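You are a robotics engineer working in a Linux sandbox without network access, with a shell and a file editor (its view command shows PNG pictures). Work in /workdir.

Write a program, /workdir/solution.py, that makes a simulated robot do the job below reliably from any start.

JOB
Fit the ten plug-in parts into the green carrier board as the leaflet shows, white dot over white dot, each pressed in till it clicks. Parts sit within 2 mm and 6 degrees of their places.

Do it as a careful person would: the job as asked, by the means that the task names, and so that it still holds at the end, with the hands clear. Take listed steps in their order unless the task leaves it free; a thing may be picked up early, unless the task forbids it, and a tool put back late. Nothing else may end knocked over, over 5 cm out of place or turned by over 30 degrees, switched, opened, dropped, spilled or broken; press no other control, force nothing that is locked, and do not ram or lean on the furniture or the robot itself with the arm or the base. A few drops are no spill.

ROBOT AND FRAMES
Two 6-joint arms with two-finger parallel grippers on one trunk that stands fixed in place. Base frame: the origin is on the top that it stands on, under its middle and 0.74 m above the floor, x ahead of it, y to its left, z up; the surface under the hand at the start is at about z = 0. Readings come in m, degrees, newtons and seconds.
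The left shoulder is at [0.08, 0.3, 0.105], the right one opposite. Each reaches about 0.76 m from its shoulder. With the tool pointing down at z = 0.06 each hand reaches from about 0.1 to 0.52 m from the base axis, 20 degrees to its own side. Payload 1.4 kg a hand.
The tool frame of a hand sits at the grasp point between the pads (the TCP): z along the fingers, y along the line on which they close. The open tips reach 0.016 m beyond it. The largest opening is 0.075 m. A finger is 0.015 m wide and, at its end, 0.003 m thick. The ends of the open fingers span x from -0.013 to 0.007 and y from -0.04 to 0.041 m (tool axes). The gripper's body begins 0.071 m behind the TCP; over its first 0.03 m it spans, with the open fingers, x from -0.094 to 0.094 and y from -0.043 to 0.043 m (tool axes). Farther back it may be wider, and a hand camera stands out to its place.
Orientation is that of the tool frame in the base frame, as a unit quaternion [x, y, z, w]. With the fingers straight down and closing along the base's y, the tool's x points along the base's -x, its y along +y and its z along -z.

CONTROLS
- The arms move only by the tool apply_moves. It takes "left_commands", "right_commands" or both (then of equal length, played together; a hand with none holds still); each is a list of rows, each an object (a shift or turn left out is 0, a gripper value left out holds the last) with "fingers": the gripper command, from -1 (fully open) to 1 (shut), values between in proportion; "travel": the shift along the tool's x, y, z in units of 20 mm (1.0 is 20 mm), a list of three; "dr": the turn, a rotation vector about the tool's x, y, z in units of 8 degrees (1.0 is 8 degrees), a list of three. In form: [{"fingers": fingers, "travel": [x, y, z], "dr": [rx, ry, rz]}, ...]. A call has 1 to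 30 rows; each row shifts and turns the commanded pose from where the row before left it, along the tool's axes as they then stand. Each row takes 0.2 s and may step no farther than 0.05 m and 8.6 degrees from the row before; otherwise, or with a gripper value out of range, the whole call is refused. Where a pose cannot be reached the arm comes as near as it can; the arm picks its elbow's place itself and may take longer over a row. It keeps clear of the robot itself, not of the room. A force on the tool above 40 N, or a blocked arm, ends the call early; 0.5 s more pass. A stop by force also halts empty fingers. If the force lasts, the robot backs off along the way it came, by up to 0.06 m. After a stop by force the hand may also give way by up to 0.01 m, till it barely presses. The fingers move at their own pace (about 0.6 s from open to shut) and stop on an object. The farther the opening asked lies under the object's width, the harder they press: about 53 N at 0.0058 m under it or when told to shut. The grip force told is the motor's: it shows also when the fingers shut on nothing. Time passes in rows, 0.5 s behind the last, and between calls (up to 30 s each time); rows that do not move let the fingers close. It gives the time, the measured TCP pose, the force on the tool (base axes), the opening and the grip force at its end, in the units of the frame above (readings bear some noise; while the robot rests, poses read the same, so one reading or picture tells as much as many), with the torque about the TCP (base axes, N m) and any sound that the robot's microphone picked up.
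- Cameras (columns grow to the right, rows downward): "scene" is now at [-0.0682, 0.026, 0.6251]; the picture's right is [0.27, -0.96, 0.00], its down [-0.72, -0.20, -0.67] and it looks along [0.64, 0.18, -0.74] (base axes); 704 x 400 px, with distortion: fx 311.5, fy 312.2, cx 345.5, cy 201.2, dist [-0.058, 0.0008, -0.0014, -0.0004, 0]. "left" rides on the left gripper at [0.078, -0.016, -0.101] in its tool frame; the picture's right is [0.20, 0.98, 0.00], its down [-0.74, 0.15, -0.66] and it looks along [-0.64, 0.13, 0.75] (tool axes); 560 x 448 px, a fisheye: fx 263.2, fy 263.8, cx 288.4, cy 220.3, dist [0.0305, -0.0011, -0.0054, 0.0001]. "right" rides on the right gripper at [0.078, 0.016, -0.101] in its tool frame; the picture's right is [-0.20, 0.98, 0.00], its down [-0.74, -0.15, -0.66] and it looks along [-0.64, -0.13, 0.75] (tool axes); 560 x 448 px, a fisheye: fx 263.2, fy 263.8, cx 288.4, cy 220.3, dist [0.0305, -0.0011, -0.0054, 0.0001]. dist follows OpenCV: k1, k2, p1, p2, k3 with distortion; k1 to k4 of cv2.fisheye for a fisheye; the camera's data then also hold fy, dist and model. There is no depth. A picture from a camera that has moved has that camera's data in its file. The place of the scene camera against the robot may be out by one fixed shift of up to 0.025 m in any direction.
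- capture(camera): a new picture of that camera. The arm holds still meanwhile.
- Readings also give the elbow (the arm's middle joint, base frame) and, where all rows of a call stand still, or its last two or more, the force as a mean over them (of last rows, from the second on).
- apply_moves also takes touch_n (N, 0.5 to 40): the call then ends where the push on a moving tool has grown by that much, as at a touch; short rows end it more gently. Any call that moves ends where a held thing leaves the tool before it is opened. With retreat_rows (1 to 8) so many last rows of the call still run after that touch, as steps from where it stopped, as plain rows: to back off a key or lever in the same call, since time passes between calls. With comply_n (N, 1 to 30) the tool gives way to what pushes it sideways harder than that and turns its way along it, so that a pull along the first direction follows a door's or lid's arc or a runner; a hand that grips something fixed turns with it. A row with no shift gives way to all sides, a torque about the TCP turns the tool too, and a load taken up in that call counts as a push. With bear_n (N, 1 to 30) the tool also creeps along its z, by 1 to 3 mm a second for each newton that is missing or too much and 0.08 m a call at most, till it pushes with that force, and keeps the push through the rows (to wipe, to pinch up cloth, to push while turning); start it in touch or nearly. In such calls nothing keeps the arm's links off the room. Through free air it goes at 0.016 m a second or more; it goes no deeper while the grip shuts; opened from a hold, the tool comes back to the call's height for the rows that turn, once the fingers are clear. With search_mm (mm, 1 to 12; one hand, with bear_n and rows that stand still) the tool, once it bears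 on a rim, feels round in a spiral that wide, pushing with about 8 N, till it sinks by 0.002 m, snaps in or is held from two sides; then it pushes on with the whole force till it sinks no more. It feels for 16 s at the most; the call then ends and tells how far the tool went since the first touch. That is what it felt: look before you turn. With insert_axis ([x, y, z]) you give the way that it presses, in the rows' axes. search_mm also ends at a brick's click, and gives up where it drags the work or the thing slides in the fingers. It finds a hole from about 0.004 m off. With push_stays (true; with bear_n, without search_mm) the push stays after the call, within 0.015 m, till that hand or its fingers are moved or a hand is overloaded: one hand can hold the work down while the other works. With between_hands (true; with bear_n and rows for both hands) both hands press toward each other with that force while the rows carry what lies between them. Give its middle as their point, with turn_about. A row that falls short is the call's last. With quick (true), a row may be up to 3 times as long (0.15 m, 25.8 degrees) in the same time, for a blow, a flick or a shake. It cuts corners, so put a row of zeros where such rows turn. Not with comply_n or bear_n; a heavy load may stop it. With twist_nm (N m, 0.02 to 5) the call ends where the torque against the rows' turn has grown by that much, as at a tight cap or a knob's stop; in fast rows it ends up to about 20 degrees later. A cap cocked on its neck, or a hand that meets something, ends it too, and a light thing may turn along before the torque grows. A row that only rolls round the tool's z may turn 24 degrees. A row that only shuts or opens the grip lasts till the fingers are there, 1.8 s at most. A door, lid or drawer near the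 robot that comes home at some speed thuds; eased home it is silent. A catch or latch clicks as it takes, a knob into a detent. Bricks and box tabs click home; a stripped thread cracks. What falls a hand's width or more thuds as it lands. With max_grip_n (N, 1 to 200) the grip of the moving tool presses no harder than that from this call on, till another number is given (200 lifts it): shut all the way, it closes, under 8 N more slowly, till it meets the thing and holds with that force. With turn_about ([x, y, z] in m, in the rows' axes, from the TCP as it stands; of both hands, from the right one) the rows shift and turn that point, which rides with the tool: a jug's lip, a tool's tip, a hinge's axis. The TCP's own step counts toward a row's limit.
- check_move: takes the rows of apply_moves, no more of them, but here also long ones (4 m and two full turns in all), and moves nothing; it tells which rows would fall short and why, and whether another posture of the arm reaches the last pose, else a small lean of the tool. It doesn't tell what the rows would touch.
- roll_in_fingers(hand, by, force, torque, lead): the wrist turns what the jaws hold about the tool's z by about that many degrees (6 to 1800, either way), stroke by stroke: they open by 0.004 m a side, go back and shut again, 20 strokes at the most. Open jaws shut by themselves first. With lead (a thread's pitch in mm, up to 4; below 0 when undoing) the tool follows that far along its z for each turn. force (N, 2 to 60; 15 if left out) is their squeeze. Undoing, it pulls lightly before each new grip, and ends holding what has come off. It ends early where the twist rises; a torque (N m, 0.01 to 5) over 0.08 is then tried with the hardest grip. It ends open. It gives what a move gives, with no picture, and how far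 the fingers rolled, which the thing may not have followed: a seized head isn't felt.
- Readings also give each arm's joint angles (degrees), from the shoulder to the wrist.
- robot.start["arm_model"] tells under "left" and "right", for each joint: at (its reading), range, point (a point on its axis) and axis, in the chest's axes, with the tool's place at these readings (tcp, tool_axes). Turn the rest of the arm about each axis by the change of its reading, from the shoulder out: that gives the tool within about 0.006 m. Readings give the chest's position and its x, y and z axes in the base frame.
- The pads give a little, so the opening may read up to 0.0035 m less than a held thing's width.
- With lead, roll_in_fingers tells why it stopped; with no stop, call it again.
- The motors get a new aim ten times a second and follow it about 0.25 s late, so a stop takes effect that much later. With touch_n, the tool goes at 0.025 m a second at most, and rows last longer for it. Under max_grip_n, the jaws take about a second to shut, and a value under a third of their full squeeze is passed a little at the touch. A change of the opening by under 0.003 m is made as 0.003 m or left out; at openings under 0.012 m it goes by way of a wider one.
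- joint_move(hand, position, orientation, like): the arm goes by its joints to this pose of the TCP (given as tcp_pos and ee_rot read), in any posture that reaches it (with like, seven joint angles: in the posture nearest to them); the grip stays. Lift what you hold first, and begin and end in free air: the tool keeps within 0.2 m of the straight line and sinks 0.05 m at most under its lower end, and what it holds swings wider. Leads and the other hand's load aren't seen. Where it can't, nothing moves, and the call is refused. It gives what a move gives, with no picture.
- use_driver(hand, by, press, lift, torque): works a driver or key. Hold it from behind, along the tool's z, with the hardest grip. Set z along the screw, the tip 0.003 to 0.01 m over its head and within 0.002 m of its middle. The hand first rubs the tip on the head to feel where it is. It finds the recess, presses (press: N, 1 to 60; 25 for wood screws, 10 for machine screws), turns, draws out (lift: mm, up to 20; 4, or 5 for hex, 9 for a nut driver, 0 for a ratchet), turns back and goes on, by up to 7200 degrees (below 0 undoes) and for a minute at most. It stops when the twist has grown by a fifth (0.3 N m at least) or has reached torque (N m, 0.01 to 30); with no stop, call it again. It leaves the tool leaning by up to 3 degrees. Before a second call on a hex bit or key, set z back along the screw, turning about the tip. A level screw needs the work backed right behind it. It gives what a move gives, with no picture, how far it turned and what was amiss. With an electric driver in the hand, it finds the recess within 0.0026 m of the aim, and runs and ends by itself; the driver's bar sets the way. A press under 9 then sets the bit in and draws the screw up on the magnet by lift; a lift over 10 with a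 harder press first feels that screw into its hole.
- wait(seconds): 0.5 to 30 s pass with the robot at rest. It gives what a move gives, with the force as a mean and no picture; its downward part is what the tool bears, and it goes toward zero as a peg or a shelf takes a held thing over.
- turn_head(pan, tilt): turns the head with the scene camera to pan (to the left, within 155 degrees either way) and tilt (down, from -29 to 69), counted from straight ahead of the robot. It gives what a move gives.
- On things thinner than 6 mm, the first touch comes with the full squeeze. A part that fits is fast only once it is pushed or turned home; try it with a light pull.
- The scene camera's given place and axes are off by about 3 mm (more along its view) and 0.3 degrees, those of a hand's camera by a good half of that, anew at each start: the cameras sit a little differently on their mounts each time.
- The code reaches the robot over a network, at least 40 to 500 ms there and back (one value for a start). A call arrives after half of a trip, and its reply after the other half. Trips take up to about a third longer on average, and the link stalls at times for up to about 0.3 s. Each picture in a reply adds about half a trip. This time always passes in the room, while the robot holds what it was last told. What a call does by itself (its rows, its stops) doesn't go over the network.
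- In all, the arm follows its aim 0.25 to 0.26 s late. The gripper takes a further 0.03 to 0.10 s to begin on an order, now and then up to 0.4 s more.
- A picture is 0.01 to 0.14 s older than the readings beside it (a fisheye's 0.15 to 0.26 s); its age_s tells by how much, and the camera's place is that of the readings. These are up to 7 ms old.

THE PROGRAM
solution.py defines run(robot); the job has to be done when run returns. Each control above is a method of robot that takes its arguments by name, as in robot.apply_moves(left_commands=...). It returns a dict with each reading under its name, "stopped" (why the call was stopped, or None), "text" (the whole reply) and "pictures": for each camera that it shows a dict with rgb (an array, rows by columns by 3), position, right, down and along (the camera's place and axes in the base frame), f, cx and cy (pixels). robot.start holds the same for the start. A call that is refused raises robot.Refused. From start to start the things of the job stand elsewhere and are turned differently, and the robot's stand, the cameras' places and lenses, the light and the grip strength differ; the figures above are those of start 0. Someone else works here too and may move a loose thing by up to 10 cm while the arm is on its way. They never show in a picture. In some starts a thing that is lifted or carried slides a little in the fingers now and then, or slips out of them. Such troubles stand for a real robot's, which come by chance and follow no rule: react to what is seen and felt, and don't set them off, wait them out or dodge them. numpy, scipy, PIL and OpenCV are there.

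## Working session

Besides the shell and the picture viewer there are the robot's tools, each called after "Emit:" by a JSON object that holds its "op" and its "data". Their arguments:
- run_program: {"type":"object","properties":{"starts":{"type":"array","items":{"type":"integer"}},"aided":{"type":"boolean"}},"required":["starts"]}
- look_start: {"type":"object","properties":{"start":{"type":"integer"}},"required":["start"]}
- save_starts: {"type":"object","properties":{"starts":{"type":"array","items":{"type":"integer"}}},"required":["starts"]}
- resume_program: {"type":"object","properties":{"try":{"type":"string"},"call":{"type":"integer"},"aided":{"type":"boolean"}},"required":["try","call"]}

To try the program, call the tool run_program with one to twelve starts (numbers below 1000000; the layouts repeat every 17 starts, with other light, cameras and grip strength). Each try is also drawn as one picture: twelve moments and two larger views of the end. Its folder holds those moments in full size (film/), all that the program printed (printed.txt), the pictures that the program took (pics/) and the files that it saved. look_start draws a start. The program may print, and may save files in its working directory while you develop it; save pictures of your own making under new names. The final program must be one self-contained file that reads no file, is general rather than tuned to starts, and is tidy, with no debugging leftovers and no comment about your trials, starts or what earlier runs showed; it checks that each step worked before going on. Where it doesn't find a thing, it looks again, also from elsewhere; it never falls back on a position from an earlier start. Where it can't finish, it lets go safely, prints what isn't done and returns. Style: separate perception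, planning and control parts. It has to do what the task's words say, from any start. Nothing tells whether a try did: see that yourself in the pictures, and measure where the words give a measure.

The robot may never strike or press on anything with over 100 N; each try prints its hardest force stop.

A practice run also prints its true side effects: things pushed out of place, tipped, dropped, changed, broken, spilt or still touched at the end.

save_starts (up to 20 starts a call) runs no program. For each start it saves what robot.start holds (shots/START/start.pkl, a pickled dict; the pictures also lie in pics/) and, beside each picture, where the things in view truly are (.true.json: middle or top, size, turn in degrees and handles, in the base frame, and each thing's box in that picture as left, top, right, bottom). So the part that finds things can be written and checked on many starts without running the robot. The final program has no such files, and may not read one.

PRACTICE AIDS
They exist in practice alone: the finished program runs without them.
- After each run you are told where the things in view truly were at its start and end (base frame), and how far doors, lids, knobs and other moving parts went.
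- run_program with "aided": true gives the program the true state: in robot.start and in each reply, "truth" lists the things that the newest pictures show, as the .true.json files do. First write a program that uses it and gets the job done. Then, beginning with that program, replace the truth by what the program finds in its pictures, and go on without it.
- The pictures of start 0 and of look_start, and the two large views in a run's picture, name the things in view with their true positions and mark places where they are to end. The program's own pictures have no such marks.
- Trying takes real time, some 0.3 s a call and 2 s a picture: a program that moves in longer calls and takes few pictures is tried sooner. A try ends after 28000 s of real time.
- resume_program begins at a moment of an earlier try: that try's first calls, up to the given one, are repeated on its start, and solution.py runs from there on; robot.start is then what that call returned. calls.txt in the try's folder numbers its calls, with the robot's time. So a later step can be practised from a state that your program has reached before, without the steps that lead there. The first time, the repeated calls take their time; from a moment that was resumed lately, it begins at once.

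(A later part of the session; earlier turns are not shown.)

```bash
cd /workdir && cat src/b_solids.py src/b_things.py; cat dev/mk_strays.py; cat dev/r10.py; cat dev/x_drops2.py
```

```text
# =============================================================================
# MODELS: the shapes of the board, the parts and the fingers (sizes in mm)
# =============================================================================

class Solid:
    """A convex body given by its planes, perhaps with a convex hollow that is open at the top."""

    def __init__(self, planes, faces, low, high):
        self.planes, self.faces = np.asarray(planes, float), np.asarray(faces, np.int16)
        self.low, self.high = np.asarray(low, float), np.asarray(high, float)
        self.hollow = None

    def pull_in(self, points):
        """Points of the box round the body, moved toward its upright axis till they are on the body."""
        axis = (self.low + self.high) / 2 * (1, 1, 0) + points * (0, 0, 1)
        walls = self.planes[self.planes[:, Z] == 0]
        excess = ((points - axis) @ walls[:, :3].T / (walls[:, 3] - axis @ walls[:, :3].T)).max(1, initial=1)
        return axis + (points - axis) / excess[:, None]


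def facing(normal):
    """Which of the six sides a normal points to, and that side's direction."""
    side = int(np.argmax(np.r_[normal, np.negative(normal)]))
    return side, np.vstack([np.eye(3), -np.eye(3)])[side]


class Model:
    """Solids whose faces have an expected colour, relative to that of the table."""

    def __init__(self):
        self.solids, self.tags, self._looks = [], {}, []

    def _face(self, name, material, side, normal):
        """The number of a face. Faces of one name, material and side share their colour."""
        if (name, material, side) not in self.tags:
            self.tags[name, material, side] = len(self._looks)
            self._looks.append((*MATERIALS[material], normal))
        return self.tags[name, material, side]

    def colours(self, up):
        """The faces' colours under a light from above, which is given in the model's axes."""
        top, side, normal = self.looks
        return side + (top - side) * np.maximum(normal @ up, 0)[:, None]

    def _prism(self, name, material, normals, offsets, z, low, high):
        planes = [(*n, 0, d * MM) for n, d in zip(normals, offsets)] + [(0, 0, 1, z[1] * MM), (0, 0, -1, -z[0] * MM)]
        printed = z[1] - z[0] < 0.3
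        faces = [self._face(name, material, *facing(UP if printed else plane[:3])) for plane in planes]
        return Solid(planes, faces, np.r_[low, z[0]] * MM, np.r_[high, z[1]] * MM)

    def _block(self, name, material, at, size, z):
        low, high = np.subtract(at, np.divide(size, 2)), np.add(at, np.divide(size, 2))
        return self._prism(name, material, [(1, 0), (-1, 0), (0, 1), (0, -1)],
                           [high[0], -low[0], high[1], -low[1]], z, low, high)

    def _disc(self, name, material, at, radius, z):
        count = 20 if radius > 4 else 10
        angles = np.arange(count) * 2 * np.pi / count
        normals = np.c_[np.cos(angles), np.sin(angles)]
        offsets = normals @ at + radius * (1 - 1.6 / count ** 2)
        return self._prism(name, material, normals, offsets, z, np.subtract(at, radius), np.add(at, radius))

    def _shape(self, name, material, at, size, z):
        return (self._block if np.ndim(size) else self._disc)(name, material, at, size, z)

    def add(self, name, material, at, size, z):
        """A block (size: length and width) or an upright cylinder (size: radius) between two heights."""
        self.solids.append(self._shape(name, material, at, size, z))
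        return self

    def hollow(self, name, lining, floor, at, size, bottom):
        """Hollows out the last solid from its top down to the given height."""
        outer = self.solids[-1]
        outer.hollow = self._shape(name, lining, at, size, (bottom, outer.high[2] / MM + 0.01))
        outer.hollow.faces[-1] = self._face(name, floor, "floor", UP)

    def add_hull(self, name, material, corners):
        corners = np.asarray(corners, float) * MM
        planes = np.unique(ConvexHull(corners).equations.round(7), axis=0) * (1, 1, 1, -1)
        faces = [self._face(name, material, *facing(plane[:3])) for plane in planes]
        self.solids.append(Solid(planes, faces, corners.min(0), corners.max(0)))
        return self

    def done(self):
        grid = np.array(list(itertools.product((0, 0.25, 0.5, 0.75, 1), (0, 0.25, 0.5, 0.75, 1), (0, 1))))
        self.probes = np.array([s.low + grid * (s.high - s.low) for s in self.solids])
        self.points = np.vstack([solid.pull_in(probes) for solid, probes in zip(self.solids, self.probes)])
        self.looks = np.array(self._looks).transpose(1, 0, 2)
        self.low, self.high = self.probes.min((0, 1)), self.probes.max((0, 1))
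        self.middle, self.outline = (self.low + self.high) / 2, self.low + grid * (self.high - self.low)
        return self
# Colours of a material's upward and sideways faces, as multiples of the table's colour.
MATERIALS = {
    "green": ((0.22, 0.62, 0.42), (0.15, 0.40, 0.28)),
    "grey": ((0.62, 0.70, 0.95), (0.40, 0.45, 0.60)),
    "white": ((1.20, 1.33, 1.65), (0.75, 0.82, 0.98)),
    "print": ((0.75, 1.00, 1.10), (0.75, 1.00, 1.10)),
    "lining": ((0.50, 0.55, 0.65), (0.50, 0.55, 0.65)),
    "dark": ((0.15, 0.17, 0.20), (0.13, 0.14, 0.16)),
    "black": ((0.25, 0.28, 0.36), (0.15, 0.17, 0.21)),
    "red": ((0.92, 0.25, 0.30), (0.60, 0.15, 0.18)),
    "blue": ((0.32, 0.62, 1.35), (0.12, 0.25, 0.65)),
    "navy": ((0.18, 0.40, 1.10), (0.10, 0.22, 0.60)),
    "purple": ((0.65, 0.32, 1.10), (0.40, 0.18, 0.70)),
    "yellow": ((1.15, 1.05, 0.20), (0.75, 0.65, 0.10)),
    "orange": ((1.25, 0.72, 0.25), (0.85, 0.45, 0.14)),
    "teal": ((0.25, 0.95, 1.00), (0.12, 0.55, 0.55)),
    "metal": ((0.90, 1.00, 1.25), (0.65, 0.70, 0.82)),
    "fin gaps": ((0.45, 0.50, 0.60), (0.65, 0.70, 0.82)),
    "shadow": ((0.30, 0.30, 0.30), (0.30, 0.30, 0.30)),
    "can on black": ((0.90, 1.00, 1.25), (0.22, 0.25, 0.30)),
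    "can on yellow": ((0.90, 1.00, 1.25), (0.85, 0.75, 0.15)),
    "copper": ((0.70, 0.35, 0.18), (0.55, 0.26, 0.12)),
    "finger": ((0.27, 0.30, 0.38), (0.27, 0.30, 0.38)),
}

BOARD_HEIGHT = 0.018      # top of the green board over the table
SOCKET_HEIGHT = 5.7
SOCKET_WALL = 2.2

# Plug-in modules: length and width. Each has a long header at -x, a short one and the dot at +x.
MODULES = {"driver": (28, 24), "regulator": (34, 22), "processor": (56, 26), "sensor": (22, 18), "radio": (38, 20)}

# The board's places in the order of the leaflet: part, middle, field colour, label width.
# The board's x runs to the right along its rows, its y from the buzzer's row to the drivers'.
Place = namedtuple("Place", "kind at colour label")
PLACES = [Place(*place) for place in (
    ("driver", (-71.8, 44.8), "red", 24), ("driver", (-25.8, 44.8), "red", 24), ("driver", (20.1, 44.8), "red", 24),
    ("regulator", (69.0, 44.8), "blue", 31),
    ("processor", (-57.9, -1.0), "black", 32),
    ("sensor", (8.15, -1.0), "purple", 20.5),
    ("radio", (64.1, -1.0), "yellow", 16),
    ("relay", (-58.0, -44.95), "orange", 17), ("fuse", (0.1, -44.95), "teal", 13), ("buzzer", (58.1, -44.95), "black", 21))]


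def seat_on_board(place):
    return shift(*np.multiply(PLACES[place].at, MM), 0)


@lru_cache(None)
def board_model():
    model = Model()
    model.sockets = [[] for _ in PLACES]
    model.add("plate", "grey", (0, 0), (237, 170.5), (-BOARD_HEIGHT / MM, -11))
    model.add("board", "green", (0, 0), (203.7, 141), (-1.6, 0))

    def socket(name, at, size, floor):
        model.add(name, "white", at, np.add(size, SOCKET_WALL * (1 + np.ndim(size))), (0, SOCKET_HEIGHT))
        model.hollow(name, "lining", floor, at, size, 0.3)
        model.sockets[name[0]].append(model.solids[-1])

    for index, (kind, (x, y), colour, label) in enumerate(PLACES):
        if kind in MODULES:
            length, width = MODULES[kind]
            field, end = (length + 8.8, width + 8.8), length / 2 - 2.5
            socket((index, "long"), (x - end, y), (5.3, width + 0.25), "dark")
            socket((index, "short"), (x + end, y + 3), (5.3, width - 5.75), "dark")
            model.add((index, "dot"), "white", (x + end, y - width / 2 + 1.27), 2.43, (0, 0.1))
        else:
            field, size = {"relay": ((29, 23), (20.2, 14.2)), "fuse": ((29, 18), (20.2, 9.2)),
                           "buzzer": ((27, 27), 9.3)}[kind]
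            socket((index, "socket"), (x, y), size, colour)
        model.add("outline", "white", (x, y), np.add(field, 1), (0, 0.03))
        model.add(index, colour, (x, y), field, (0, 0.06))
        model.add("label", "print", (x, y - field[1] / 2 - 3.4), (label, 3.7), (0, 0.03))
    return model.done()


# ---- The parts. Each has its origin under the middle of its plug, and the board's axes once it is seated.

HEADER_HEIGHT, PCB_TOP = 8.5, 10.1
PLUGS = {"relay": (24, 18, 25), "fuse": (22, 10, 20), "buzzer": (18, 18, 17)}
PCB_COLOURS = {"driver": "red", "regulator": "navy", "processor": "black", "sensor": "purple", "radio": "yellow"}

# What stands on each module: material, middle, size or radius, height over the PCB.
COMPONENTS = {
    "driver": [("fin gaps", (0, 0.1), (15.2, 15), 2.1)] + [("metal", (3.45 * i, 0.1), (1.4, 15), 10.8) for i in range(-2, 3)],
    "regulator": [("black", (-4.7, 0.5), (11.2, 11.2), 6.5), ("metal", (5.9, 4.8), 3.7, 9.8),
                  ("metal", (5.9, -4.7), 3.7, 9.8)],
    "processor": [("can on black", (-2.9, -0.1), (22.1, 18.1), 3.9), ("metal", (15.6, -9.6), (8, 6), 3),
                  ("black", (15.2, 3.5), (7.5, 7), 2)],
    "sensor": [("white", (0, 0), (9.8, 13.7), 7.8)],
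    "radio": [("can on yellow", (-5.05, 0), (13.8, 13.8), 3.25), ("copper", (7.8, 0.3), 2.9, 9)],
}


@lru_cache(None)
def part_model(kind):
    model = Model()
    if kind == "buzzer":
        return model.add("body", "black", (0, 0), 8.95, (0, 17)).add("hole", "metal", (0, 0), 1.4, (17, 17.1)).done()
    if kind in PLUGS:
        length, width, height = PLUGS[kind]
        plug, body, size = ("black", "orange", (19.7, 13.8)) if kind == "relay" else ("teal", "teal", (19.8, 8.6))
        model.add("plug", plug, (0, 0), size, (0, 7)).add("body", body, (0, 0), (length, width), (7, height))
        if kind == "fuse":
            model.add("print", "print", (0, 0), (14.5, 4.6), (height, height + 0.1))
        return model.done()
    length, width = MODULES[kind]
    model.add("long", "black", (2.5 - length / 2, 0), (5, width - 0.4), (0, HEADER_HEIGHT))
    model.add("short", "black", (length / 2 - 2.5, 3), (5, width - 6.4), (0, HEADER_HEIGHT))
    model.add("pcb", PCB_COLOURS[kind], (0, 0), (length, width), (HEADER_HEIGHT, PCB_TOP))
    model.add("dot", "white", (length / 2 - 3, 3 - width / 2), 2.5, (PCB_TOP, PCB_TOP + 0.15))
    for index, (material, at, size, height) in enumerate(COMPONENTS[kind]):
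        model.add(index if kind != "driver" else index > 0, material, at, size, (PCB_TOP, PCB_TOP + height))
    if kind == "sensor":
        top = PCB_TOP + COMPONENTS[kind][0][3]
        model.add("arrow", "dark", (0, -1.95), (2, 6), (top, top + 0.1))
        model.add_hull("arrow", "dark", [(x, y, z) for x, y in ((-3.3, 0.35), (3.3, 0.35), (0, 5.35)) for z in (top, top + 0.1)])
    return model.done()


@lru_cache(None)
def shadow_model(kind):
    return Model().add("shadow", "shadow", (0, 0), np.subtract(MODULES[kind], (10, 1)), (0, 0.05)).done()


def shadows(kind, pose):
    """The shadow under a module that stands, with its pose in the module's frame."""
    return [(shadow_model(kind), np.eye(4))] if kind in MODULES and pose[Z, Z] > 0.97 else []


# How many ways round a part fits its socket.
SYMMETRY = {**dict.fromkeys(MODULES, 1), "relay": 2, "fuse": 2, "buzzer": 12}

# Grips from above: the direction of closing, width, height of the fingertips, whether they leave the socket free.
TOP_GRIPS = {
    "driver": [(0, 15.2, 14, True), (90, 15, 14, True)],
    "sensor": [(0, 9.8, 13, True), (90, 13.7, 13, True)],
    "regulator": [(0, 34, 4, False), (90, 22, 5, True)],
    "processor": [(0, 56, 4, False), (90, 26, 5, True)],
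    "radio": [(0, 38, 4, False), (90, 20, 5, True)],
    "relay": [(0, 24, 13, True), (90, 18, 13, True)],
    "fuse": [(0, 22, 11.5, True), (90, 10, 11.5, True)],
    "buzzer": [(angle, 17.5, 11, True) for angle in range(0, 180, 30)],
}

# Grips for a part that lies: the axis of closing, width, where the pads go.
SIDE_GRIPS = {
    **{kind: [(X, length, (0, 1, 6.5)), (Y, width, (0, 0, 8))] for kind, (length, width) in MODULES.items()},
    "relay": [(X, 24, (0, 0, 15)), (Y, 18, (0, 0, 15)), (Z, 25, (0, 0, 12.5))],
    "fuse": [(X, 22, (0, 0, 13)), (Y, 10, (0, 0, 13)), (Z, 20, (0, 0, 10))],
    "buzzer": [(X, 18, (0, 0, 8.5)), (Y, 18, (0, 0, 8.5)), (Z, 17, (0, 0, 8.5))],
}


@lru_cache(None)
def part_boxes(kind):
    """One or two boxes round a part: the lower and upper corners of each."""
    model = part_model(kind)
    tall = model.points[model.points[:, Z] > (PCB_TOP + 1) * MM]
    return [(model.low, (*model.high[:2], PCB_TOP * MM)), ((*tall.min(0)[:2], 0), tall.max(0))][kind in PLUGS:]


def on_table(model, pose):
    """A part that is turned like this, with its middle over the origin and its lowest point on the table."""
    return shift(*-carry(pose, model.middle)[:2], -carry(pose, model.points)[:, Z].min()) @ pose


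@lru_cache(None)
def resting_faces(kind):
    """The poses of a part that stands, lies on a side, stands on an end or is upside down."""
    return [on_table(part_model(kind), turn) for turn in [np.eye(4), *spin(X, rad([90, -90])), *spin(Y, rad([90, -90])), spin(X, np.pi)]]


@lru_cache(None)
def any_tilts(kind):
    """Poses of a part on the table with each of 26 directions upward."""
    ups = [unit(up) for up in itertools.product((0, 1, -1), repeat=3) if any(up)]
    turns = [spin(Y, -np.arccos(up[Z])) @ spin(Z, -np.arctan2(up[Y], up[X])) for up in ups]
    return [on_table(part_model(kind), turn) for turn in turns]


# ---- The gripper, in the tool's frame. A finger's sections: z, back, inner and outer front, inner and outer face.

FINGER_SECTIONS = [(15.7, -4.5, 5.0, 7.1, 0.17, 2.15), (-11.3, -31.9, 12.4, 6.3, 0.7, 7.6), (-50, -56, 20.5, 7, 4.6, 24)]
FINGER_ROOT = [(-26, -42, 14, 6, 3, 13), (-48, -60, 20, 11, 3, 27), (-75, -70, 22, 20, 2, 27)]


def add_fingers(model, sections, opening):
    rings = [[(back, inner, z), (back, outer, z), (front, inner, z), (corner, outer, z)]
             for z, back, front, corner, inner, outer in sections]
    for side in (-1, 1):
        for upper, lower in zip(rings, rings[1:]):
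            model.add_hull(side, "finger", (np.array(upper + lower) + (0, opening / 2, 0)) * (1, side, 1))
    return model


@lru_cache(64)
def finger_model(opening):
    return add_fingers(Model(), FINGER_SECTIONS, opening).done()


@lru_cache(64)
def gripper_bulk(opening):
    """A generous shape round the gripper behind its fingertips."""
    model = add_fingers(Model(), FINGER_ROOT, opening)
    return model.add("body", "finger", (-36, 0), (116, 100), (-200, -63)).done()
from lib import *
out=[]
for run in sorted(glob.glob('/workdir/runs/03[2-9]_*')):
    L=load(os.path.basename(run)); log=L['log']
    for i,e in enumerate(log):
        if e['h']!='stray': continue
        vs=[dict(x) for x in log[max(i-4,0):i] if x.get('tag')=='view']
        cams=e['cameras']; vs=[x for x in vs if any(norm(place_of(c)-place_of(x['camera']))<0.015 for c in cams)]
        ts={}
        for x in vs:
            for t in x.pop('truth'):
                if t['name'] in NAMES: ts[t['name'],tuple(np.round(t['centre'],2))]=t
        B=inv(e['board']); seats=[carry(seat_on_board(p),part_model(PLACES[p].kind).middle) for p in e['seated']]
        c=[t for t in ts.values() if NAMES[t['name']]==e['kind'] and (np.abs(carry(B,t['centre'])[:2])<(0.14,0.105)).all() and all(norm(carry(B,t['centre'])-s)>0.008 for s in seats)]
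        out.append(dict(e,run=os.path.basename(run),views=vs,t=c[0] if c else None,others=[t for t in ts.values() if t not in c]))
pickle.dump(out,open('strays.pkl','wb'))
for i,o in enumerate(out):
    t=o['t']; p=o['pose']; m=part_model(o['kind'])
    print(i,o['run'],o['n'],o['kind'],len(o['views']),None if t is None else ((carry(inv(o['board']),t['centre'])*1000).round(),t['tilt']),'->',None if p is None else 'FALSE' if t is None else round(norm(carry(p,m.middle)-t['centre'])*1000))
from r4 import *
from lib import backdrop_of
gs=groups()
off=[e for e in E_ if not e['on'] and e['tag']!='table']; offs=[g for g in [off[i:i+3] for i in range(0,len(off),3)] if g[0]['run'][9:] in ('6','15') or g[0]['n']==413]
for g,kind in ([(g,None) for g in gs]+[(g,k) for g,k in zip(offs*2,list(SYMMETRY)*2)][:8])[int(sys.argv[1])::2]:
    views=[corrected(e) for e in g]; w=World(g[0]['wboard'],shift(0.6,0,0)); w.seated=g[0]['seated']; k=kind or g[0]['kind']; m=part_model(k); c=np.array(g[0]['t']['centre'])
    t0=time.time(); s=StraySearch(views,w,k); p=s.best()
    print('X' if kind else '',g[0]['run'][9:],k,g[0]['t']['tilt'],' | '.join(f"{sc*1e6:.0f} d{norm(carry(p,m.middle)-c)*1000:.0f} t{deg(np.arccos(p[2,2])):.0f}" for _,p,sc in s.found[:6] if sc>0),f'{time.time()-t0:.0f}s',flush=True)
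    if not kind and p is not None: pickle.dump((w,k,p),open(f'/workdir/tmp/stray_{g[0]["run"][9:]}_{k}.pkl','wb'))
_bring = Job.bring
def _dropping(self, grip, target):
    hand, part = grip.hand, grip.part
    if not hasattr(self, 'rng'):
        s = self.robot.start
        self.rng = np.random.default_rng(int(abs(s['left_tcp_pos'][0]) * 1e4 + abs(s['right_tcp_pos'][2]) * 1e4 * 7) + _SEED)
        self.todo = dict(zip(self.rng.choice(10, _COUNT, replace=False).tolist(), self.rng.permutation(['board', 'board', 'table', 'socket'])))
        note('DROPS', list(self.todo.items()))
    rng, final = self.rng, target[Z, 3] > 0.017 and target[Z, Z] > 0.9
    how = self.todo.pop(len(self.world.seated), None) if final else None
    if how is None: return _bring(self, grip, target)
    if how == 'socket':
        _bring(self, grip, target)
        hand.glide(shift(*rng.uniform(-0.004, 0.004, 2), 0.015) @ grip.tool_for(target))
    else:
        if how == 'board':
            at = carry(self.world.board, (rng.uniform(-0.11, 0.11), rng.uniform(-0.08, 0.08), 0.055))
            qs = hand.arm.joints_for(np.array([tool_at(at + (0, 0, 0.016), y, rad(rng.choice([-20, 0, 0, 20]))) for y in rng.uniform(-3.14, 3.14, 60)]))
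        else:
            qs = hand.arm.joints_for(np.array([tool_at((*place_of(hand.pose)[:2] + rng.uniform(-0.03, 0.03, 2), 0.075), y, rad(rng.choice([-60, -45, 60, 70]))) for y in rng.uniform(-3.14, 3.14, 90)]))
        qs = qs[limit_margin(qs) > rad(3)]
        if not len(qs): return _bring(self, grip, target)
        c = self.room(hand, part).clearance(qs, 0.04); ok = np.flatnonzero((c.things > 0.015) & (c.robot > 0.03) & (c.table > 0.02))
        if not len(ok): return _bring(self, grip, target)
        hand.follow(self.way(hand, qs[ok[0]], grip=grip))
    hand.set_opening(hand.opening + 0.02); hand.rise(0.02); hand.close(); hand.view()
    t = _true(part.kind, place_of(hand.pose)); note('DROPPED', part.kind, how, t and (t['centre'], t['tilt']))
    raise Setback('dropped on purpose')
Job.bring = _dropping
_SEED, _COUNT, _D.most = 1, 4, 1800
```

```bash
cd /workdir && cat src/c_render.py src/d_views.py
```

```text
# =============================================================================
# PERCEPTION: pictures, drawing the models, fitting them
# =============================================================================

FISHEYE_EDGE = rad(59)    # beyond this angle a hand's picture goes dark
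LENS_BLUR = 1.0           # pixels
PIXELS_PER_SAMPLE = 12    # neighbouring pixels that together tell as much as one free sample


class Picture:
    """One camera picture with its lens model."""

    _ray_tables = {}

    def __init__(self, data):
        self.rgb = np.asarray(data["rgb"], np.float32) / 255
        self.focal = np.array([data["f"], data.get("fy", data["f"])])
        self.centre = np.array([data["cx"], data["cy"]])
        self.dist = np.asarray(data.get("dist", np.zeros(5)), float)
        self.fisheye = data.get("model") == "fisheye"
        u, _, v = np.linalg.svd(np.array([data["right"], data["down"], data["along"]]).T)
        self.given = frame(u @ v, data["position"])
        self.size = self.rgb.shape[1], self.rgb.shape[0]
        self.valid = np.pad(np.ones_like(self.rgb[2:-2, 2:-2, 0], bool), 2)
        if self.fisheye:
            self.valid &= self.ray_table(1)[..., 2] > np.cos(FISHEYE_EDGE)

    def project(self, points):
        """Pixels of points that are given in the camera's frame."""
        k = self.dist
        if self.fisheye:
            radius = np.hypot(points[..., 0], points[..., 1]) + 1e-12
            angle = np.minimum(np.arctan2(radius, points[..., 2]), 1.6)
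            gain = angle * np.polyval([k[3], k[2], k[1], k[0], 1], angle ** 2) / radius
            flat = points[..., :2] * gain[..., None]
        else:
            flat = np.clip(points[..., :2] / np.maximum(points[..., 2:], 1e-3), -1.6, 1.6)
            flat = flat + self._distortion(flat)
        return flat * self.focal + self.centre

    def _distortion(self, flat):
        k, x, y = self.dist, flat[..., 0], flat[..., 1]
        r2 = x * x + y * y
        radial = r2 * (k[0] + r2 * (k[1] + r2 * k[4]))
        return np.stack([x * radial + 2 * k[2] * x * y + k[3] * (r2 + 2 * x * x),
                         y * radial + 2 * k[3] * x * y + k[2] * (r2 + 2 * y * y)], -1)

    def rays(self, pixels):
        """Unit rays through pixels, in the camera's frame."""
        k, seen = self.dist, (np.asarray(pixels, float) - self.centre) / self.focal
        if self.fisheye:
            angle = radius = norm(seen, axis=-1, keepdims=True) + 1e-12
            for _ in range(5):
                angle = radius / np.polyval([k[3], k[2], k[1], k[0], 1], angle ** 2)
            return np.concatenate([seen * np.sin(angle) / radius, np.cos(angle)], -1)
        flat = seen
        for _ in range(8):
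            flat = seen - self._distortion(flat)
        ray = np.concatenate([flat, np.ones_like(flat[..., :1])], -1)
        return ray / norm(ray, axis=-1, keepdims=True)

    def ray_table(self, fine):
        """Rays for the whole picture, fine x fine of them to a pixel."""
        key = (fine, self.size, *self.focal, *self.centre, *self.dist)
        if key not in self._ray_tables:
            axes = [(np.arange(n * fine) + 0.5) / fine - 0.5 for n in self.size]
            rows = [self.rays(np.stack([axes[0], np.full_like(axes[0], y)], -1)) for y in axes[1]]
            self._ray_tables[key] = np.array(rows, np.float32)
        return self._ray_tables[key]

    def window(self, points, margin):
        """The pixel box (left, top, right, bottom) round some points."""
        pixels = self.project(points)
        low = np.clip(np.floor(pixels.min(0)) - margin, 0, self.size)
        high = np.clip(np.ceil(pixels.max(0)) + margin + 1, 0, self.size)
        return tuple(int(v) for v in (*low, *high))

    def pixel_jacobian(self, points):
        step = 1e-5
        return np.stack([self.project(points + step * axis) - self.project(points - step * axis)
                         for axis in np.eye(3)], -1) / (2 * step)


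def blur(image, sigma):
    return cv2.GaussianBlur(image, (0, 0), sigma, borderType=cv2.BORDER_REPLICATE) if sigma else image


def grow(mask, pixels):
    kernel = cv2.getStructuringElement(cv2.MORPH_ELLIPSE, (2 * pixels + 1,) * 2)
    return cv2.dilate(mask.astype(np.uint8), kernel) > 0


def sample(image, pixels):
    pixels = pixels.astype(np.float32)
    return cv2.remap(image, pixels[:, :1], pixels[:, 1:], cv2.INTER_LINEAR,
                     borderMode=cv2.BORDER_REPLICATE)[:, 0]


def extreme(values, rows, pick, better):
    """Per pixel, the least or greatest of some planes' values, and that plane."""
    best, plane = values[rows[0]], np.full(values.shape[1:], rows[0], np.int16)
    for row in rows[1:]:
        plane[better(values[row], best)] = row
        best = pick(best, values[row])
    return best, plane


def cut(planes, camera, rays):
    """Inverse distances at which rays enter and leave a convex body, with the planes met."""
    slack = planes[:, 3] - planes[:, :3] @ camera[:3, 3]
    slack[np.abs(slack) < 1e-7] = 1e-7
    slopes = (planes[:, :3] @ camera[:3, :3] / slack[:, None]).astype(np.float32)
    values = (slopes @ rays.reshape(-1, 3).T).reshape(len(planes), *rays.shape[:2])
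    front, back = np.flatnonzero(slack < 0), np.flatnonzero(slack > 0)
    if not len(front):
        nothing = np.zeros(rays.shape[:2], np.float32)
        return nothing, nothing.astype(np.int16), nothing, values
    enter, plane = extreme(values, front, np.minimum, np.less)
    leave = np.maximum(values[back].max(0), 0) if len(back) else np.zeros_like(enter)
    return enter, plane, leave, (values, back)


class Drawing:
    """Models ray-cast into a window of a picture: which face each ray meets, and how near."""

    def __init__(self, picture, items, window, fine=2):
        self.picture, self.window, self.fine = picture, window, fine
        left, top, right, bottom = window
        self.pixels = np.s_[top:bottom, left:right]
        rays = picture.ray_table(fine)[top * fine:bottom * fine, left * fine:right * fine]
        self.face = np.zeros(rays.shape[:2], np.int16)
        self.nearness = np.zeros(rays.shape[:2], np.float32)
        self.owner = np.concatenate([[-1]] + [np.full(len(m.tags), i) for i, (m, _) in enumerate(items)])
        self.expected = np.vstack([[1, 1, 1]] + [model.colours((picture.given @ pose)[Z, :3]) for model, pose in items],
                                  dtype=np.float32)
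        first = 1
        for model, pose in items:
            self._draw(model, pose, rays, first)
            first += len(model.tags)

    def _draw(self, model, pose, rays, first):
        camera = inv(pose)
        probes = self.picture.project(carry(pose, model.probes)) - self.window[:2]
        limit = rays.shape[1], rays.shape[0]
        low, high = probes.min(1), probes.max(1)
        margin = 1.5 + 0.02 * (high - low).max(1, keepdims=True)
        low = np.clip((low - margin) * self.fine, 0, limit).astype(int)
        high = np.clip((high + margin + 1) * self.fine, 0, limit).astype(int)
        for solid, (x0, y0), (x1, y1) in zip(model.solids, low, high):
            if x1 <= x0 or y1 <= y0:
                continue
            area = np.s_[y0:y1, x0:x1]
            enter, plane, leave, _ = cut(solid.planes, camera, rays[area])
            hit, face = enter > leave, solid.faces[plane]
            if solid.hollow is not None and hit.any():
                mouth, _, wall, (values, back) = cut(solid.hollow.planes, camera, rays[area])
                inside = (mouth >= enter) & (wall < enter)
                plane = extreme(values, back, np.maximum, np.greater)[1]
                enter = np.where(inside, wall, enter)
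                face = np.where(inside, solid.hollow.faces[plane], face)
            hit &= enter > self.nearness[area]
            np.copyto(self.nearness[area], enter, where=hit)
            np.copyto(self.face[area], face + np.int16(first), where=hit)

    def shrink(self, image):
        left, top, right, bottom = self.window
        return cv2.resize(image, (right - left, bottom - top), interpolation=cv2.INTER_AREA)

    def paint(self, colours, sigma):
        return blur(self.shrink(np.take(colours, self.face, axis=0)), sigma)

    def cover(self, item):
        """The share of each pixel that shows one of the items."""
        return self.shrink(np.take((self.owner == item).astype(np.float32), self.face))

    def shares(self):
        """A sparse matrix: the share of each pixel that each face covers."""
        height, width = (n // self.fine for n in self.face.shape)
        faces = self.face.reshape(height, self.fine, width, self.fine).transpose(0, 2, 1, 3).ravel()
        count = self.fine ** 2
        return sparse.csr_matrix((np.full(len(faces), 1 / count, np.float32), faces.astype(np.int32),
                                  np.arange(0, len(faces) + 1, count)), (height * width, len(self.owner)))

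    def seen_colours(self, usable, start, trust):
        """The colour of each face as the picture shows it; small faces stay near their start colour."""
        shares, image = self.shares(), self.picture.rgb[self.pixels]
        weight = usable.astype(np.float32)
        area = (shares.T @ weight.ravel())[:, None]
        colours = start.copy()
        for _ in range(4):
            drawn = blur((shares @ colours).reshape(image.shape), LENS_BLUR)
            error = blur((image - drawn) * weight[..., None], LENS_BLUR)
            colours += (shares.T @ error.reshape(-1, 3) + trust * (start - colours)) / (area + trust)
        return np.clip(colours, 0, 1)

    def nearest_surface(self, reach):
        """For each pixel, the distance to the nearest surface within reach, and the item it belongs to."""
        middle = np.s_[self.fine // 2::self.fine, self.fine // 2::self.fine]
        nearness, owner = self.nearness[middle], self.owner[self.face[middle]]
        kernel = cv2.getStructuringElement(cv2.MORPH_ELLIPSE, (2 * reach + 1,) * 2)
        best, whose = np.zeros_like(nearness), np.full(owner.shape, -1)
        for item in np.unique(owner[owner >= 0]):
            near = cv2.dilate(np.where(owner == item, nearness, 0).astype(np.float32), kernel)
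            whose[near > best] = item
            best = np.maximum(best, near)
        return 1 / np.maximum(best, 1e-3), whose


def band_pass(image, usable, sigma, flatten=0.85):
    """An image smoothed by sigma, and freed from slow changes of light and of contrast."""
    weight = usable.astype(np.float32)

    def smooth(values, width):
        return blur(values * weight[..., None], width).reshape(values.shape) / (blur(weight, width)[..., None] + 1e-4)

    image = np.maximum(image, 0.01) ** 0.6
    detail = smooth(image, sigma) - flatten * smooth(image, 2.5 + 2 * sigma)
    return 0.1 * detail / np.sqrt(smooth((detail ** 2).sum(-1, keepdims=True), 2 + 2 * sigma) + 0.02 ** 2)


class Match:
    """A drawing set against the picture, to pull one of its items into place."""

    def __init__(self, drawing, item, pose, colours, usable, sigma, most=5000):
        picture = self.picture = drawing.picture
        self.corner = np.array(drawing.window[:2])
        self.seen = band_pass(picture.rgb[drawing.pixels], usable, sigma)
        self.drawn = band_pass(drawing.paint(colours, LENS_BLUR), usable, sigma)
        slope = np.stack([cv2.Scharr(self.drawn, cv2.CV_32F, *d) / 32 for d in ((1, 0), (0, 1))], -1)
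        reach = int(round(1.5 + sigma))
        distance, whose = drawing.nearest_surface(reach)
        strength = np.sqrt((slope ** 2).sum((2, 3))) * ((whose == item) & ~grow(~usable, reach - 1))
        rows, cols = np.nonzero(strength > max(0.06 * strength.max(), 1e-3))
        keep = np.s_[::len(rows) // most + 1]
        rows, cols = self.at = rows[keep], cols[keep]
        self.count = len(rows)
        points = picture.ray_table(1)[drawing.pixels][rows, cols] * distance[rows, cols, None]
        self.points = carry(inv(pose), points)
        self.template = self.drawn[rows, cols]
        along = slope[rows, cols] @ (picture.pixel_jacobian(points.astype(float)) @ pose[:3, :3])
        self.jacobian = np.concatenate([along, np.cross(self.points[:, None], along)], -1)

    def residual(self, pose):
        return sample(self.seen, self.picture.project(carry(pose, self.points)) - self.corner) - self.template

    def normal_equations(self, pose):
        """The information matrix and the pull on the item's twist."""
        error = self.residual(pose)
        size = (error ** 2).sum(1)
        scale = max(np.median(size), 1e-4)
        weight = 1 / (scale + size / 3) / PIXELS_PER_SAMPLE
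        weighted = (self.jacobian * weight[:, None, None]).reshape(-1, 6)
        return weighted.T @ self.jacobian.reshape(-1, 6), -weighted.T @ error.ravel()

    def agreement(self, pose):
        """The correlation of drawn and seen, 1 at best."""
        drawn = self.template - self.template.mean(0)
        seen = self.residual(pose) + self.template
        seen -= seen.mean(0)
        return float((drawn * seen).sum() / (norm(drawn) * norm(seen) + 1e-9))
Fit = namedtuple("Fit", "pose agreement information")
NO_FIT = Fit(None, 0.0, None)


def belief(pose, axes, shifts_mm, turns_deg):
    """The information matrix for a pose's twist, from its spreads along and about some axes."""
    turn = np.kron(np.eye(2), axes[:3, :3].T @ pose[:3, :3])
    return turn.T @ np.diag(np.r_[np.multiply(shifts_mm, MM), rad(turns_deg)] ** -2.0) @ turn


class View:
    """A picture with the place of its camera, the pixels that may be used and what is known to stand in it."""

    def __init__(self, picture, camera, usable, props=()):
        self.picture, self.camera, self.usable, self.props = picture, camera, usable, list(props)
        self._grounds = {}
        self.light = self._table_colour()

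    def _meet(self, rays, height):
        rays = rays @ self.camera[:3, :3].T
        return place_of(self.camera) + rays * (height - self.camera[Z, 3]) / np.minimum(rays[..., Z:], -1e-3)

    def point_at(self, pixel, height):
        return self._meet(self.picture.rays(pixel), height)

    def ground(self, height=0.0, step=1):
        """For each pixel, the point of a level plane that it shows."""
        if (height, step) not in self._grounds:
            self._grounds[height, step] = self._meet(self.picture.ray_table(1)[::step, ::step], height)
        return self._grounds[height, step]

    def _table_colour(self):
        """The commonest light, warm colour in the work area."""
        chosen = self.usable[::3, ::3] & in_work_area(self.ground(step=3))
        colours = self.picture.rgb[::3, ::3][chosen if chosen.sum() > 200 else self.usable[::3, ::3]]
        warmth = np.log((colours[:, :2] + 0.02) / (colours[:, 1:] + 0.02))
        warm = (np.abs(warmth - (0.12, 0.22)) < (0.17, 0.16)).all(1) & (colours[:, 1] > 0.2)
        return np.median(colours[warm] if warm.sum() > 50 else colours, 0)

    @cached_property
    def contrast(self):
        """For each pixel, its colour as a multiple of the table's colour round about."""
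        smooth, table = blur(self.picture.rgb, 0.7) + 0.02, self.light + 0.02
        for tint, darkest, sigma in ((0.16, 0.35, 6), (0.1, 0.7, 3)):
            weight = (table_like(smooth / table, tint, darkest) & self.usable).astype(np.float32)
            weight = cv2.erode(weight, np.ones((3, 3)))[::4, ::4, None].repeat(3, -1)
            known = blur(smooth[::4, ::4] * weight, sigma) + 1e-3 * (self.light + 0.02)
            table = cv2.resize(known / (blur(weight, sigma) + 1e-3), self.picture.size)
        return smooth / table

    @cached_property
    def bare(self):
        """Which pixels show the bare table."""
        return table_like(self.contrast, 0.13, 0.55) & self.usable

    def pixels(self, points):
        return self.picture.project(carry(inv(self.camera), points))

    def sees(self, points):
        """Which of the points fall on usable pixels."""
        local = carry(inv(self.camera), points)
        pixels = np.round(self.picture.project(local)).astype(int)
        inside = (local[..., 2] > 0.01) & ((pixels >= 0) & (pixels < self.picture.size)).all(-1)
        pixels[~inside] = 0
        return inside & self.usable[pixels[..., 1], pixels[..., 0]]

    def shows_bare(self, point, hidden):
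        """Whether the table is plainly empty where a thing should be."""
        if not self.sees(point[None])[0] or norm(point - place_of(self.camera)) > 2.2 * self.camera[Z, 3]:
            return False
        col, row = self.pixels(point).round().astype(int)
        return (self.bare & ~hidden)[max(row - 2, 0):row + 3, max(col - 2, 0):col + 3].all()

    def window(self, model, pose, margin):
        return self.picture.window(carry(inv(self.camera) @ pose, model.outline), margin)

    def drawing(self, things, window=None, fine=2):
        things = [(model, inv(self.camera) @ pose) for model, pose in things]
        return Drawing(self.picture, things, window or (0, 0, *self.picture.size), fine)

    def draw(self, model, pose, others=(), fine=2, margin=12):
        """A drawing of the model, with all else that is known, in a window round it; None if it is out of sight."""
        window = self.window(model, pose, margin)
        if min(window[2] - window[0], window[3] - window[1]) < margin + 4:
            return None
        return self.drawing([(model, pose), *others, *self.props], window, fine)

    def misfit(self, things, window):
        """How much of a window some things leave unexplained, whatever their faces' colours."""
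        drawing = self.drawing([*things, *self.props], window)
        usable = self.usable[drawing.pixels]
        drawn = drawing.paint(drawing.seen_colours(usable, drawing.expected * self.light, 3), LENS_BLUR)
        error = np.sqrt(self.picture.rgb[drawing.pixels] / self.light) - np.sqrt(drawn / self.light)
        return np.log1p((error ** 2).sum(-1) / 0.12 ** 2)[usable].sum()

    def covered(self):
        """The pixels that the props cover."""
        return self.drawing(self.props, fine=1).face > 0

    def fit(self, model, pose, prior, sigmas, others=(), riders=()):
        """Pulls a model onto the picture, coarse to fine. The prior holds it to where it began; riders move with it."""
        anchor, back = pose, inv(self.camera)
        for sigma in sigmas:
            company = [*others, *((rider, pose @ place) for rider, place in riders)]
            drawing = self.draw(model, pose, company, fine=1 if sigma > 2.2 else 2 if sigma > 0.8 else 3)
            if drawing is None:
                return NO_FIT
            usable, colours = self.usable[drawing.pixels], drawing.expected * self.light
            if sigma < 2:
                colours = drawing.seen_colours(usable, colours, 3)
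            match = Match(drawing, 0, back @ pose, colours, usable, sigma)
            if match.count < 20:
                return NO_FIT
            for _ in range(12):
                information, pull = match.normal_equations(back @ pose)
                step = np.linalg.solve(information + prior, pull - prior @ twist_between(anchor, pose))
                pose = nudge(pose, step)
                if norm(step[:3]) < 0.02 * MM:
                    break
        return Fit(pose, match.agreement(back @ pose), information)


def table_like(contrast, tint, darkest):
    logs = np.log(contrast)
    return ((np.hypot(logs[..., 0] - logs[..., 1], logs[..., 2] - logs[..., 1]) < tint)
            & (contrast[..., 1] > darkest) & (contrast[..., 1] < 1.6))


def in_work_area(points):
    return (points[..., 0] > -0.02) & (points[..., 0] < 0.62) & (np.abs(points[..., 1]) < 0.7)


def hand_view(data, arm, joints, opening):
    picture, tool, opening = Picture(data), arm.true_pose(joints), round(max(opening, 0) / MM, 1)
    bulk = Drawing(picture, [(gripper_bulk(round(opening)), inv(arm.mount))], (0, 0, *picture.size), 1)
    return View(picture, tool @ arm.mount, picture.valid & ~grow(bulk.cover(0) > 0, 3), [(finger_model(opening), tool)])


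def fit_fingers(view, others):
    """Where the camera sits on the gripper, going by the fingers in its picture."""
    (model, tool), = view.props
    fit = View(view.picture, view.camera, view.usable).fit(
        model, tool, belief(tool, tool, [2] * 3, [0.03] * 3), (3, 2, 1.2, 0.8), others)
    return NO_FIT if fit.pose is None else fit._replace(pose=inv(fit.pose) @ view.camera)


def fit_board(view, guess, doubt, others=(), riders=()):
    """The board in a hand's view, if it lies within doubt (m) of the guess."""
    model, loose = board_model(), belief(guess, guess, [30] * 3, [6] * 3)
    if doubt > 0.008:
        steps = np.arange(-int(doubt / 0.014), int(doubt / 0.014) + 1) * 0.014
        best = NO_FIT
        for x, y in sorted(itertools.product(steps, steps), key=norm):
            best = max(best, view.fit(model, shift(x, y, 0) @ guess, loose, (9, 6, 4, 2.5), others, riders), key=agreement_of)
            if best.agreement > 0.72:
                break
        guess = best.pose
    fit = NO_FIT if guess is None else view.fit(model, guess, loose, (4, 2.5, 1.9, 1.5, 1, 1), others, riders)
    return fit if fit.agreement > 0.62 else NO_FIT


def facing_camera(view, point):
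    """A frame with its z along the line of sight to a point."""
    along = unit(point - place_of(view.camera))
    right = unit(np.cross(view.camera[:3, Y], along))
    return frame(np.array([right, np.cross(along, right), along]).T)


def fit_held(view, model, tool, held, others=()):
    """A held part's pose in the tool's frame. One picture can't tell its distance well, so that is kept, like its turn."""
    pose = tool @ held
    sight = facing_camera(view, place_of(pose))
    prior = belief(pose, sight, (2, 2, 0.05), [np.inf] * 3) + belief(pose, tool, [np.inf, 0.5, np.inf], [0.05] * 3)
    window, way = view.window(model, pose, 16), unit(np.cross(sight[:3, Z], tool[:3, Y]))
    fits = [view.fit(model, shift(*way * slid * MM) @ pose, prior, (1.9, 1.2, 0.7), others) for slid in (0, -2.5, 2.5, -5, 5)]
    fits = [fit for fit in fits if fit.agreement > 0.3]
    best = min(fits, default=NO_FIT, key=lambda fit: view.misfit([(model, fit.pose), *others], window)
               * (1 + 10 * gap_between(pose, fit.pose)[0]))
    fit_held.all = [(round(float(twist_between(pose, f.pose)[:3] @ pose[:3, :3].T @ way * 1000), 1), round(f.agreement, 2), round(view.misfit([(model, f.pose), *others], window))) for f in fits]  # DEBUG
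    return NO_FIT if best.pose is None else best._replace(pose=inv(tool) @ best.pose)


class Imprint:
    """How a held part looks between the fingers. It tells whether the part has slid since."""

    REACH = 8

    def __init__(self, view, model, pose):
        drawing = view.draw(model, pose, margin=self.REACH + 1)
        self.pixels, self.mask = drawing.pixels, ~grow(drawing.cover(0) < 0.5, 2) & view.usable[drawing.pixels]
        self.pattern = self._pattern(view)[self.REACH:-self.REACH, self.REACH:-self.REACH]

    def _pattern(self, view):
        return band_pass(view.picture.rgb[self.pixels], self.mask, 0.8, flatten=1) * self.mask[..., None]

    def matches(self, view):
        _, likeness, _, at = cv2.minMaxLoc(cv2.matchTemplate(self._pattern(view), self.pattern, cv2.TM_CCOEFF_NORMED))
        self.last = round(likeness, 2), at[0] - self.REACH, at[1] - self.REACH  # DEBUG
        return likeness > 0.5 and norm(np.subtract(at, self.REACH)) < 1.5


def agreement_of(fit):
    return fit.agreement


class Calibration:
    """Finds the board's place and the arms' errors together, from the hands' views of the board."""

    BOARD_SPREAD = np.r_[0.02, 0.02, rad(0.5)]
    # An arm's errors: the twist of its foot, the joints' zeros, the twist of its tool.
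    ARM_USUAL = np.r_[0, 0, 0, rad([0, -0.7, 0]), np.zeros(9), rad([-0.1, -0.45, 0])]
    ARM_SPREAD = np.r_[[15 * MM] * 3, rad([0.25, 0.3, 0.1]), rad([2.5] * 6), [1.0 * MM] * 3, rad([0.15] * 3)]
    SIGHTING_SPREAD = np.r_[[0.7 * MM] * 3, rad([0.3, 0.4, 0.2])]
    READING_SPREAD = 3 * MM       # of the TCP's place in the posture that an arm starts in

    def __init__(self, start_joints, board):
        self.start_joints, self.first_board, self.board = start_joints, board, board
        self.sightings = {arm: [] for arm in start_joints}
        self.spread = np.r_[self.BOARD_SPREAD, np.tile(self.ARM_SPREAD, len(start_joints))]
        self.state = np.zeros(len(self.spread))

    def add(self, arm, joints, board_in_camera):
        self.sightings[arm].append((joints, inv(board_in_camera)))
        self.solve()

    def solve(self):
        self.state = least_squares(self._errors, self.state, x_scale=self.spread, loss="soft_l1", max_nfev=10).x
        self._errors(self.state)

    def _errors(self, state):
        self.board = nudge(self.first_board, np.r_[state[:2], 0, 0, 0, state[2]])
        errors = [state / self.spread]
        for (arm, start), values in zip(self.start_joints.items(), np.split(state[3:], len(self.start_joints))):
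            foot, arm.joint_errors, tool = np.split(values + self.ARM_USUAL, 3)
            arm.base_error, arm.tool_error = nudge(shift(*arm.foot), foot) @ shift(*-arm.foot), nudge(np.eye(4), tool)
            errors.append(place_of(arm.true_pose(start) - arm.read_pose(start)) / self.READING_SPREAD)
            if self.sightings[arm]:
                joints, cameras = map(np.array, zip(*self.sightings[arm]))
                twists = twist_between(arm.true_pose(joints), self.board @ cameras @ inv(arm.mount))
                errors.append((twists / self.SIGHTING_SPREAD).ravel())
        return np.concatenate(errors)
```

```bash
cd /workdir/dev && cat lib.py && cat r4.py | head -40 && python mk_strays.py
```

```text
import os; os.environ.setdefault("OPENBLAS_NUM_THREADS","1")
import sys, glob, pickle, time, json
sys.path.insert(0,'/workdir/dev')
for _f in sorted(glob.glob('/workdir/src/*.py')): exec(compile(open(_f).read(),_f,'exec'))
from base import sheet,label,zoom
np.set_printoptions(precision=3, suppress=True, linewidth=170)
def pics(run): return [x for x in pickle.load(open(f'/workdir/runs/{run}/log.pkl','rb')) if x[0]=='pic']
def u8(x,k=1): 
    x=np.clip(x*255,0,255).astype(np.uint8)
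    return cv2.resize(x,None,fx=k,fy=k,interpolation=cv2.INTER_CUBIC) if k!=1 else x
SC=np.r_[[1000]*3,[57.296]*3]
NAMES={'motor driver module':'driver','regulator module':'regulator','processor module':'processor','motion sensor module':'sensor','radio module':'radio','power relay':'relay','fuse cartridge':'fuse','round buzzer':'buzzer'}

def load(run):
    run=min(glob.glob(f'/workdir/runs/{run}*'),key=len)
    L=pickle.load(open(run+'/log.pkl','rb'))
    for h in SIDES:
        fs=sorted((f for f in glob.glob(f'{run}/pics/*_{h}.png') if not os.path.basename(f).startswith('000')),key=lambda f:int(os.path.basename(f).split('_')[0]))
        es=[e for e in L['log'] if e['h']==h]
        for e,f in zip(es[::-1],fs[::-1]) if len(fs)==len(es) else zip(es,fs): e['file']=f
    return L
def entry(L,n): return next(e for e in L['log'] if e['n']==n)
def view_of(e):
    d=dict(e['data']); 
    d['rgb']=cv2.imread(e['file'])[...,::-1]
    arm=Arm(e['h']); arm.mount=e['mount']
    pic=Picture(d); op=round(max(e['opening'],0)/MM,1)
    bulk = Drawing(pic, [(gripper_bulk(round(op)), inv(arm.mount))], (0, 0, *pic.size), 1)
    return View(pic,e['camera'],pic.valid & ~grow(bulk.cover(0) > 0, 3),[(finger_model(op),e['tool'])])
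def overlay(view,items,centre,half=60,k=4,only=None):
    c=view.pixels(centre).round().astype(int); c=np.clip(c,half,np.array(view.picture.size)-half)
    w=(c[0]-half,c[1]-half,c[0]+half,c[1]+half)
    img=u8(view.picture.rgb[w[1]:w[3],w[0]:w[2]],k).copy(); raw=img.copy()
    d=Drawing(view.picture,[(m,inv(view.camera)@p) for m,p in items],w,k)
    f=d.face; own=d.owner[f]
    for i,col in enumerate([(0,255,0),(255,255,0),(255,0,255),(0,255,255)][:only or 4]):
        g=np.where(own==i,f,0); e=np.zeros(f.shape,bool); e[1:]|=g[1:]!=g[:-1]; e[:,1:]|=g[:,1:]!=g[:,:-1]
        img[e]=(0.4*img[e]+0.6*np.array(col)).astype(np.uint8)
    return raw,img
def save(name,rows):
    W=max(sum(i.shape[1] for i in r) for r in rows)
    out=np.vstack([np.pad(np.hstack(r),((0,0),(0,W-sum(i.shape[1] for i in r)),(0,0))) for r in rows])
    cv2.imwrite(f'/workdir/tmp/{name}.png',out[...,::-1])
def lab(img,t): cv2.putText(img,str(t),(4,16),0,0.55,(255,255,255),1,cv2.LINE_AA); return img
from r3 import *
def groups():
    on=[e for e in E_ if e['on']]
    return [on[i:i+3] for i in range(0,len(on),3)]
def corrected(e):
    v=view_of(e); c=e['wboard']@inv(e['fit'])
    return View(v.picture,c@v.camera,v.usable&~hid(v))
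def backdrop_of(view,fixtures):
    drawing = Drawing(view.picture, [(model, inv(view.camera) @ pose) for model, pose in fixtures], (0, 0, *view.picture.size))
    colours = drawing.seen_colours(view.usable, drawing.expected * view.light, 300) / view.light
    backdrop = drawing.paint(np.where(drawing.owner[:, None] < 0, 1, colours), 1.2)
    sheen = cv2.medianBlur(((view.contrast ** 2 - backdrop ** 2) / SHEEN ** 2).min(-1).clip(0), 5)
    return np.sqrt(backdrop ** 2 + cv2.erode(sheen, np.ones((3, 3)))[..., None] * SHEEN ** 2)
def fused(views,backs,board):
    grid=carry(board,np.stack([*np.mgrid[-0.135:0.135:0.001,-0.1:0.1:0.001],np.full((270,200),0.008)],-1))
    maps=[]
    for v,b in zip(views,backs):
        odd=blur(np.minimum(norm(np.sqrt(v.contrast)-np.sqrt(b),axis=-1),0.35),1.5)
        maps.append(np.where(v.sees(grid),cv2.remap(odd,v.pixels(grid).astype(np.float32),None,cv2.INTER_LINEAR),np.nan))
    return grid,maps
if __name__=='__main__':
    rows=[]
    for g in groups():
        views=[corrected(e) for e in g]; w=World(g[0]['wboard'],np.eye(4)); w.seated=g[0]['seated']
        backs=[backdrop_of(v,w.fixtures()) for v in views]; grid,maps=fused(views,backs,w.board)
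        m=np.nan_to_num(np.exp(np.nanmean(np.log(np.array(maps)+0.02),0)))
        im=u8(np.dstack([m*3]*3)).copy(); c=carry(inv(w.board),g[0]['t']['centre'])
        cv2.circle(im,(int(c[1]*1000+100),int(c[0]*1000+135)),25,(255,0,0),1); rows.append(lab(im,g[0]['run'][9:]+' '+g[0]['kind']))
    save('fused',[rows[:6],rows[6:]])
0 032_start13 397 radio 3 (array([60.,  0., 16.]), 0) -> 2
1 032_start15 188 driver 4 None -> FALSE
2 032_start15 217 driver 4 None -> FALSE
3 032_start15 249 driver 4 (array([-140.,    6.,   -7.]), 112) -> 2
4 032_start15 501 sensor 4 (array([-13., -33.,   9.]), 0) -> 1
5 032_start2 69 driver 4 None -> FALSE
6 032_start2 273 processor 4 (array([-73.,   3.,   7.]), 0) -> 1
7 032_start2 446 buzzer 4 None -> None
8 032_start4 66 driver 4 (array([-69.,  48.,  16.]), 0) -> 1
9 032_start4 395 processor 4 (array([ 99., -49.,   7.]), 180) -> 1
10 032_start7 466 radio 4 (array([ 10., -16.,   8.]), 126) -> 3
11 032_start8 66 driver 4 None -> FALSE
12 032_start8 260 driver 4 (array([24., 41., 16.]), 0) -> 2
13 032_start8 634 fuse 4 (array([-64.,  25.,  10.]), 127) -> 2
14 033_start0 140 driver 4 (array([-26.,  46.,  11.]), 0) -> None
15 033_start0 277 driver 4 (array([-26.,  46.,  11.]), 0) -> None
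16 033_start0 373 driver 4 (array([ 2., 46., 14.]), 95) -> 1
17 033_start0 491 regulator 4 (array([ 19., -20.,   9.]), 171) -> 1
18 033_start0 503 regulator 4 (array([ 19., -20.,   9.]), 171) -> 1
19 033_start0 828 sensor 4 None -> FALSE
20 033_start0 844 sensor 4 None -> None
21 033_start0 966 radio 4 None -> None
22 033_start0 1049 radio 4 None -> None
23 033_start0 1090 radio 4 None -> None
24 033_start1 675 processor 4 None -> None
25 033_start1 706 processor 4 None -> None
26 033_start1 829 sensor 4 None -> None
27 033_start1 987 buzzer 4 (array([ 56., -45.,  11.]), 45) -> None
28 033_start1 1079 buzzer 4 (array([ 56., -45.,  11.]), 45) -> 1
29 033_start1 1091 buzzer 4 (array([ 56., -45.,  11.]), 45) -> 1
30 033_start10 102 driver 4 (array([ 41., -93.,  -5.]), 151) -> 2
31 033_start10 478 processor 4 None -> None
32 033_start10 758 relay 4 None -> None
33 033_start10 912 fuse 3 (array([ -1., -43.,  11.]), 0) -> 2
34 033_start11 156 driver 4 (array([-24.,  42.,  15.]), 39) -> 1
35 033_start3 244 driver 4 (array([21., 43., 13.]), 29) -> None
36 033_start3 386 driver 4 (array([21., 43., 13.]), 29) -> 1
37 033_start3 399 driver 4 (array([21., 43., 13.]), 29) -> None
38 033_start3 861 fuse 3 (array([ 32., -37.,   5.]), 90) -> 3
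39 033_start3 998 driver 3 (array([21., 43., 13.]), 29) -> None
40 033_start3 1085 driver 4 (array([21., 43., 13.]), 29) -> 1
41 033_start3 1098 driver 3 (array([21., 43., 13.]), 29) -> 0
42 033_start5 117 driver 4 (array([-73.,  45.,  11.]), 0) -> 2
43 033_start5 534 sensor 4 (array([-57., -27.,   9.]), 180) -> 1
44 033_start5 548 sensor 4 (array([-57., -27.,   9.]), 180) -> 1
45 033_start6 98 driver 4 None -> FALSE
46 033_start6 114 driver 4 None -> None
47 033_start6 257 driver 4 (array([-35., -28.,  10.]), 0) -> 3
48 033_start6 274 driver 4 (array([-35., -28.,  10.]), 0) -> 3
49 033_start6 433 regulator 4 (array([-17.,  24.,  14.]), 152) -> 2
50 033_start6 451 regulator 3 (array([-17.,  24.,  14.]), 152) -> 5
51 033_start6 484 regulator 4 (array([-8., 28., 10.]), 179) -> 3
52 033_start6 1148 regulator 4 (array([70., 44., 13.]), 38) -> 3
53 033_start9 187 driver 4 (array([-31., 103.,  -2.]), 99) -> 2
54 033_start9 199 driver 4 (array([-31., 103.,  -2.]), 99) -> 2
55 033_start9 237 driver 4 None -> FALSE
56 033_start9 250 driver 3 None -> FALSE
57 033_start9 370 driver 4 None -> None
58 033_start9 559 sensor 3 None -> None
59 033_start9 880 fuse 3 (array([  1., -59.,   8.]), 110) -> 2
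```

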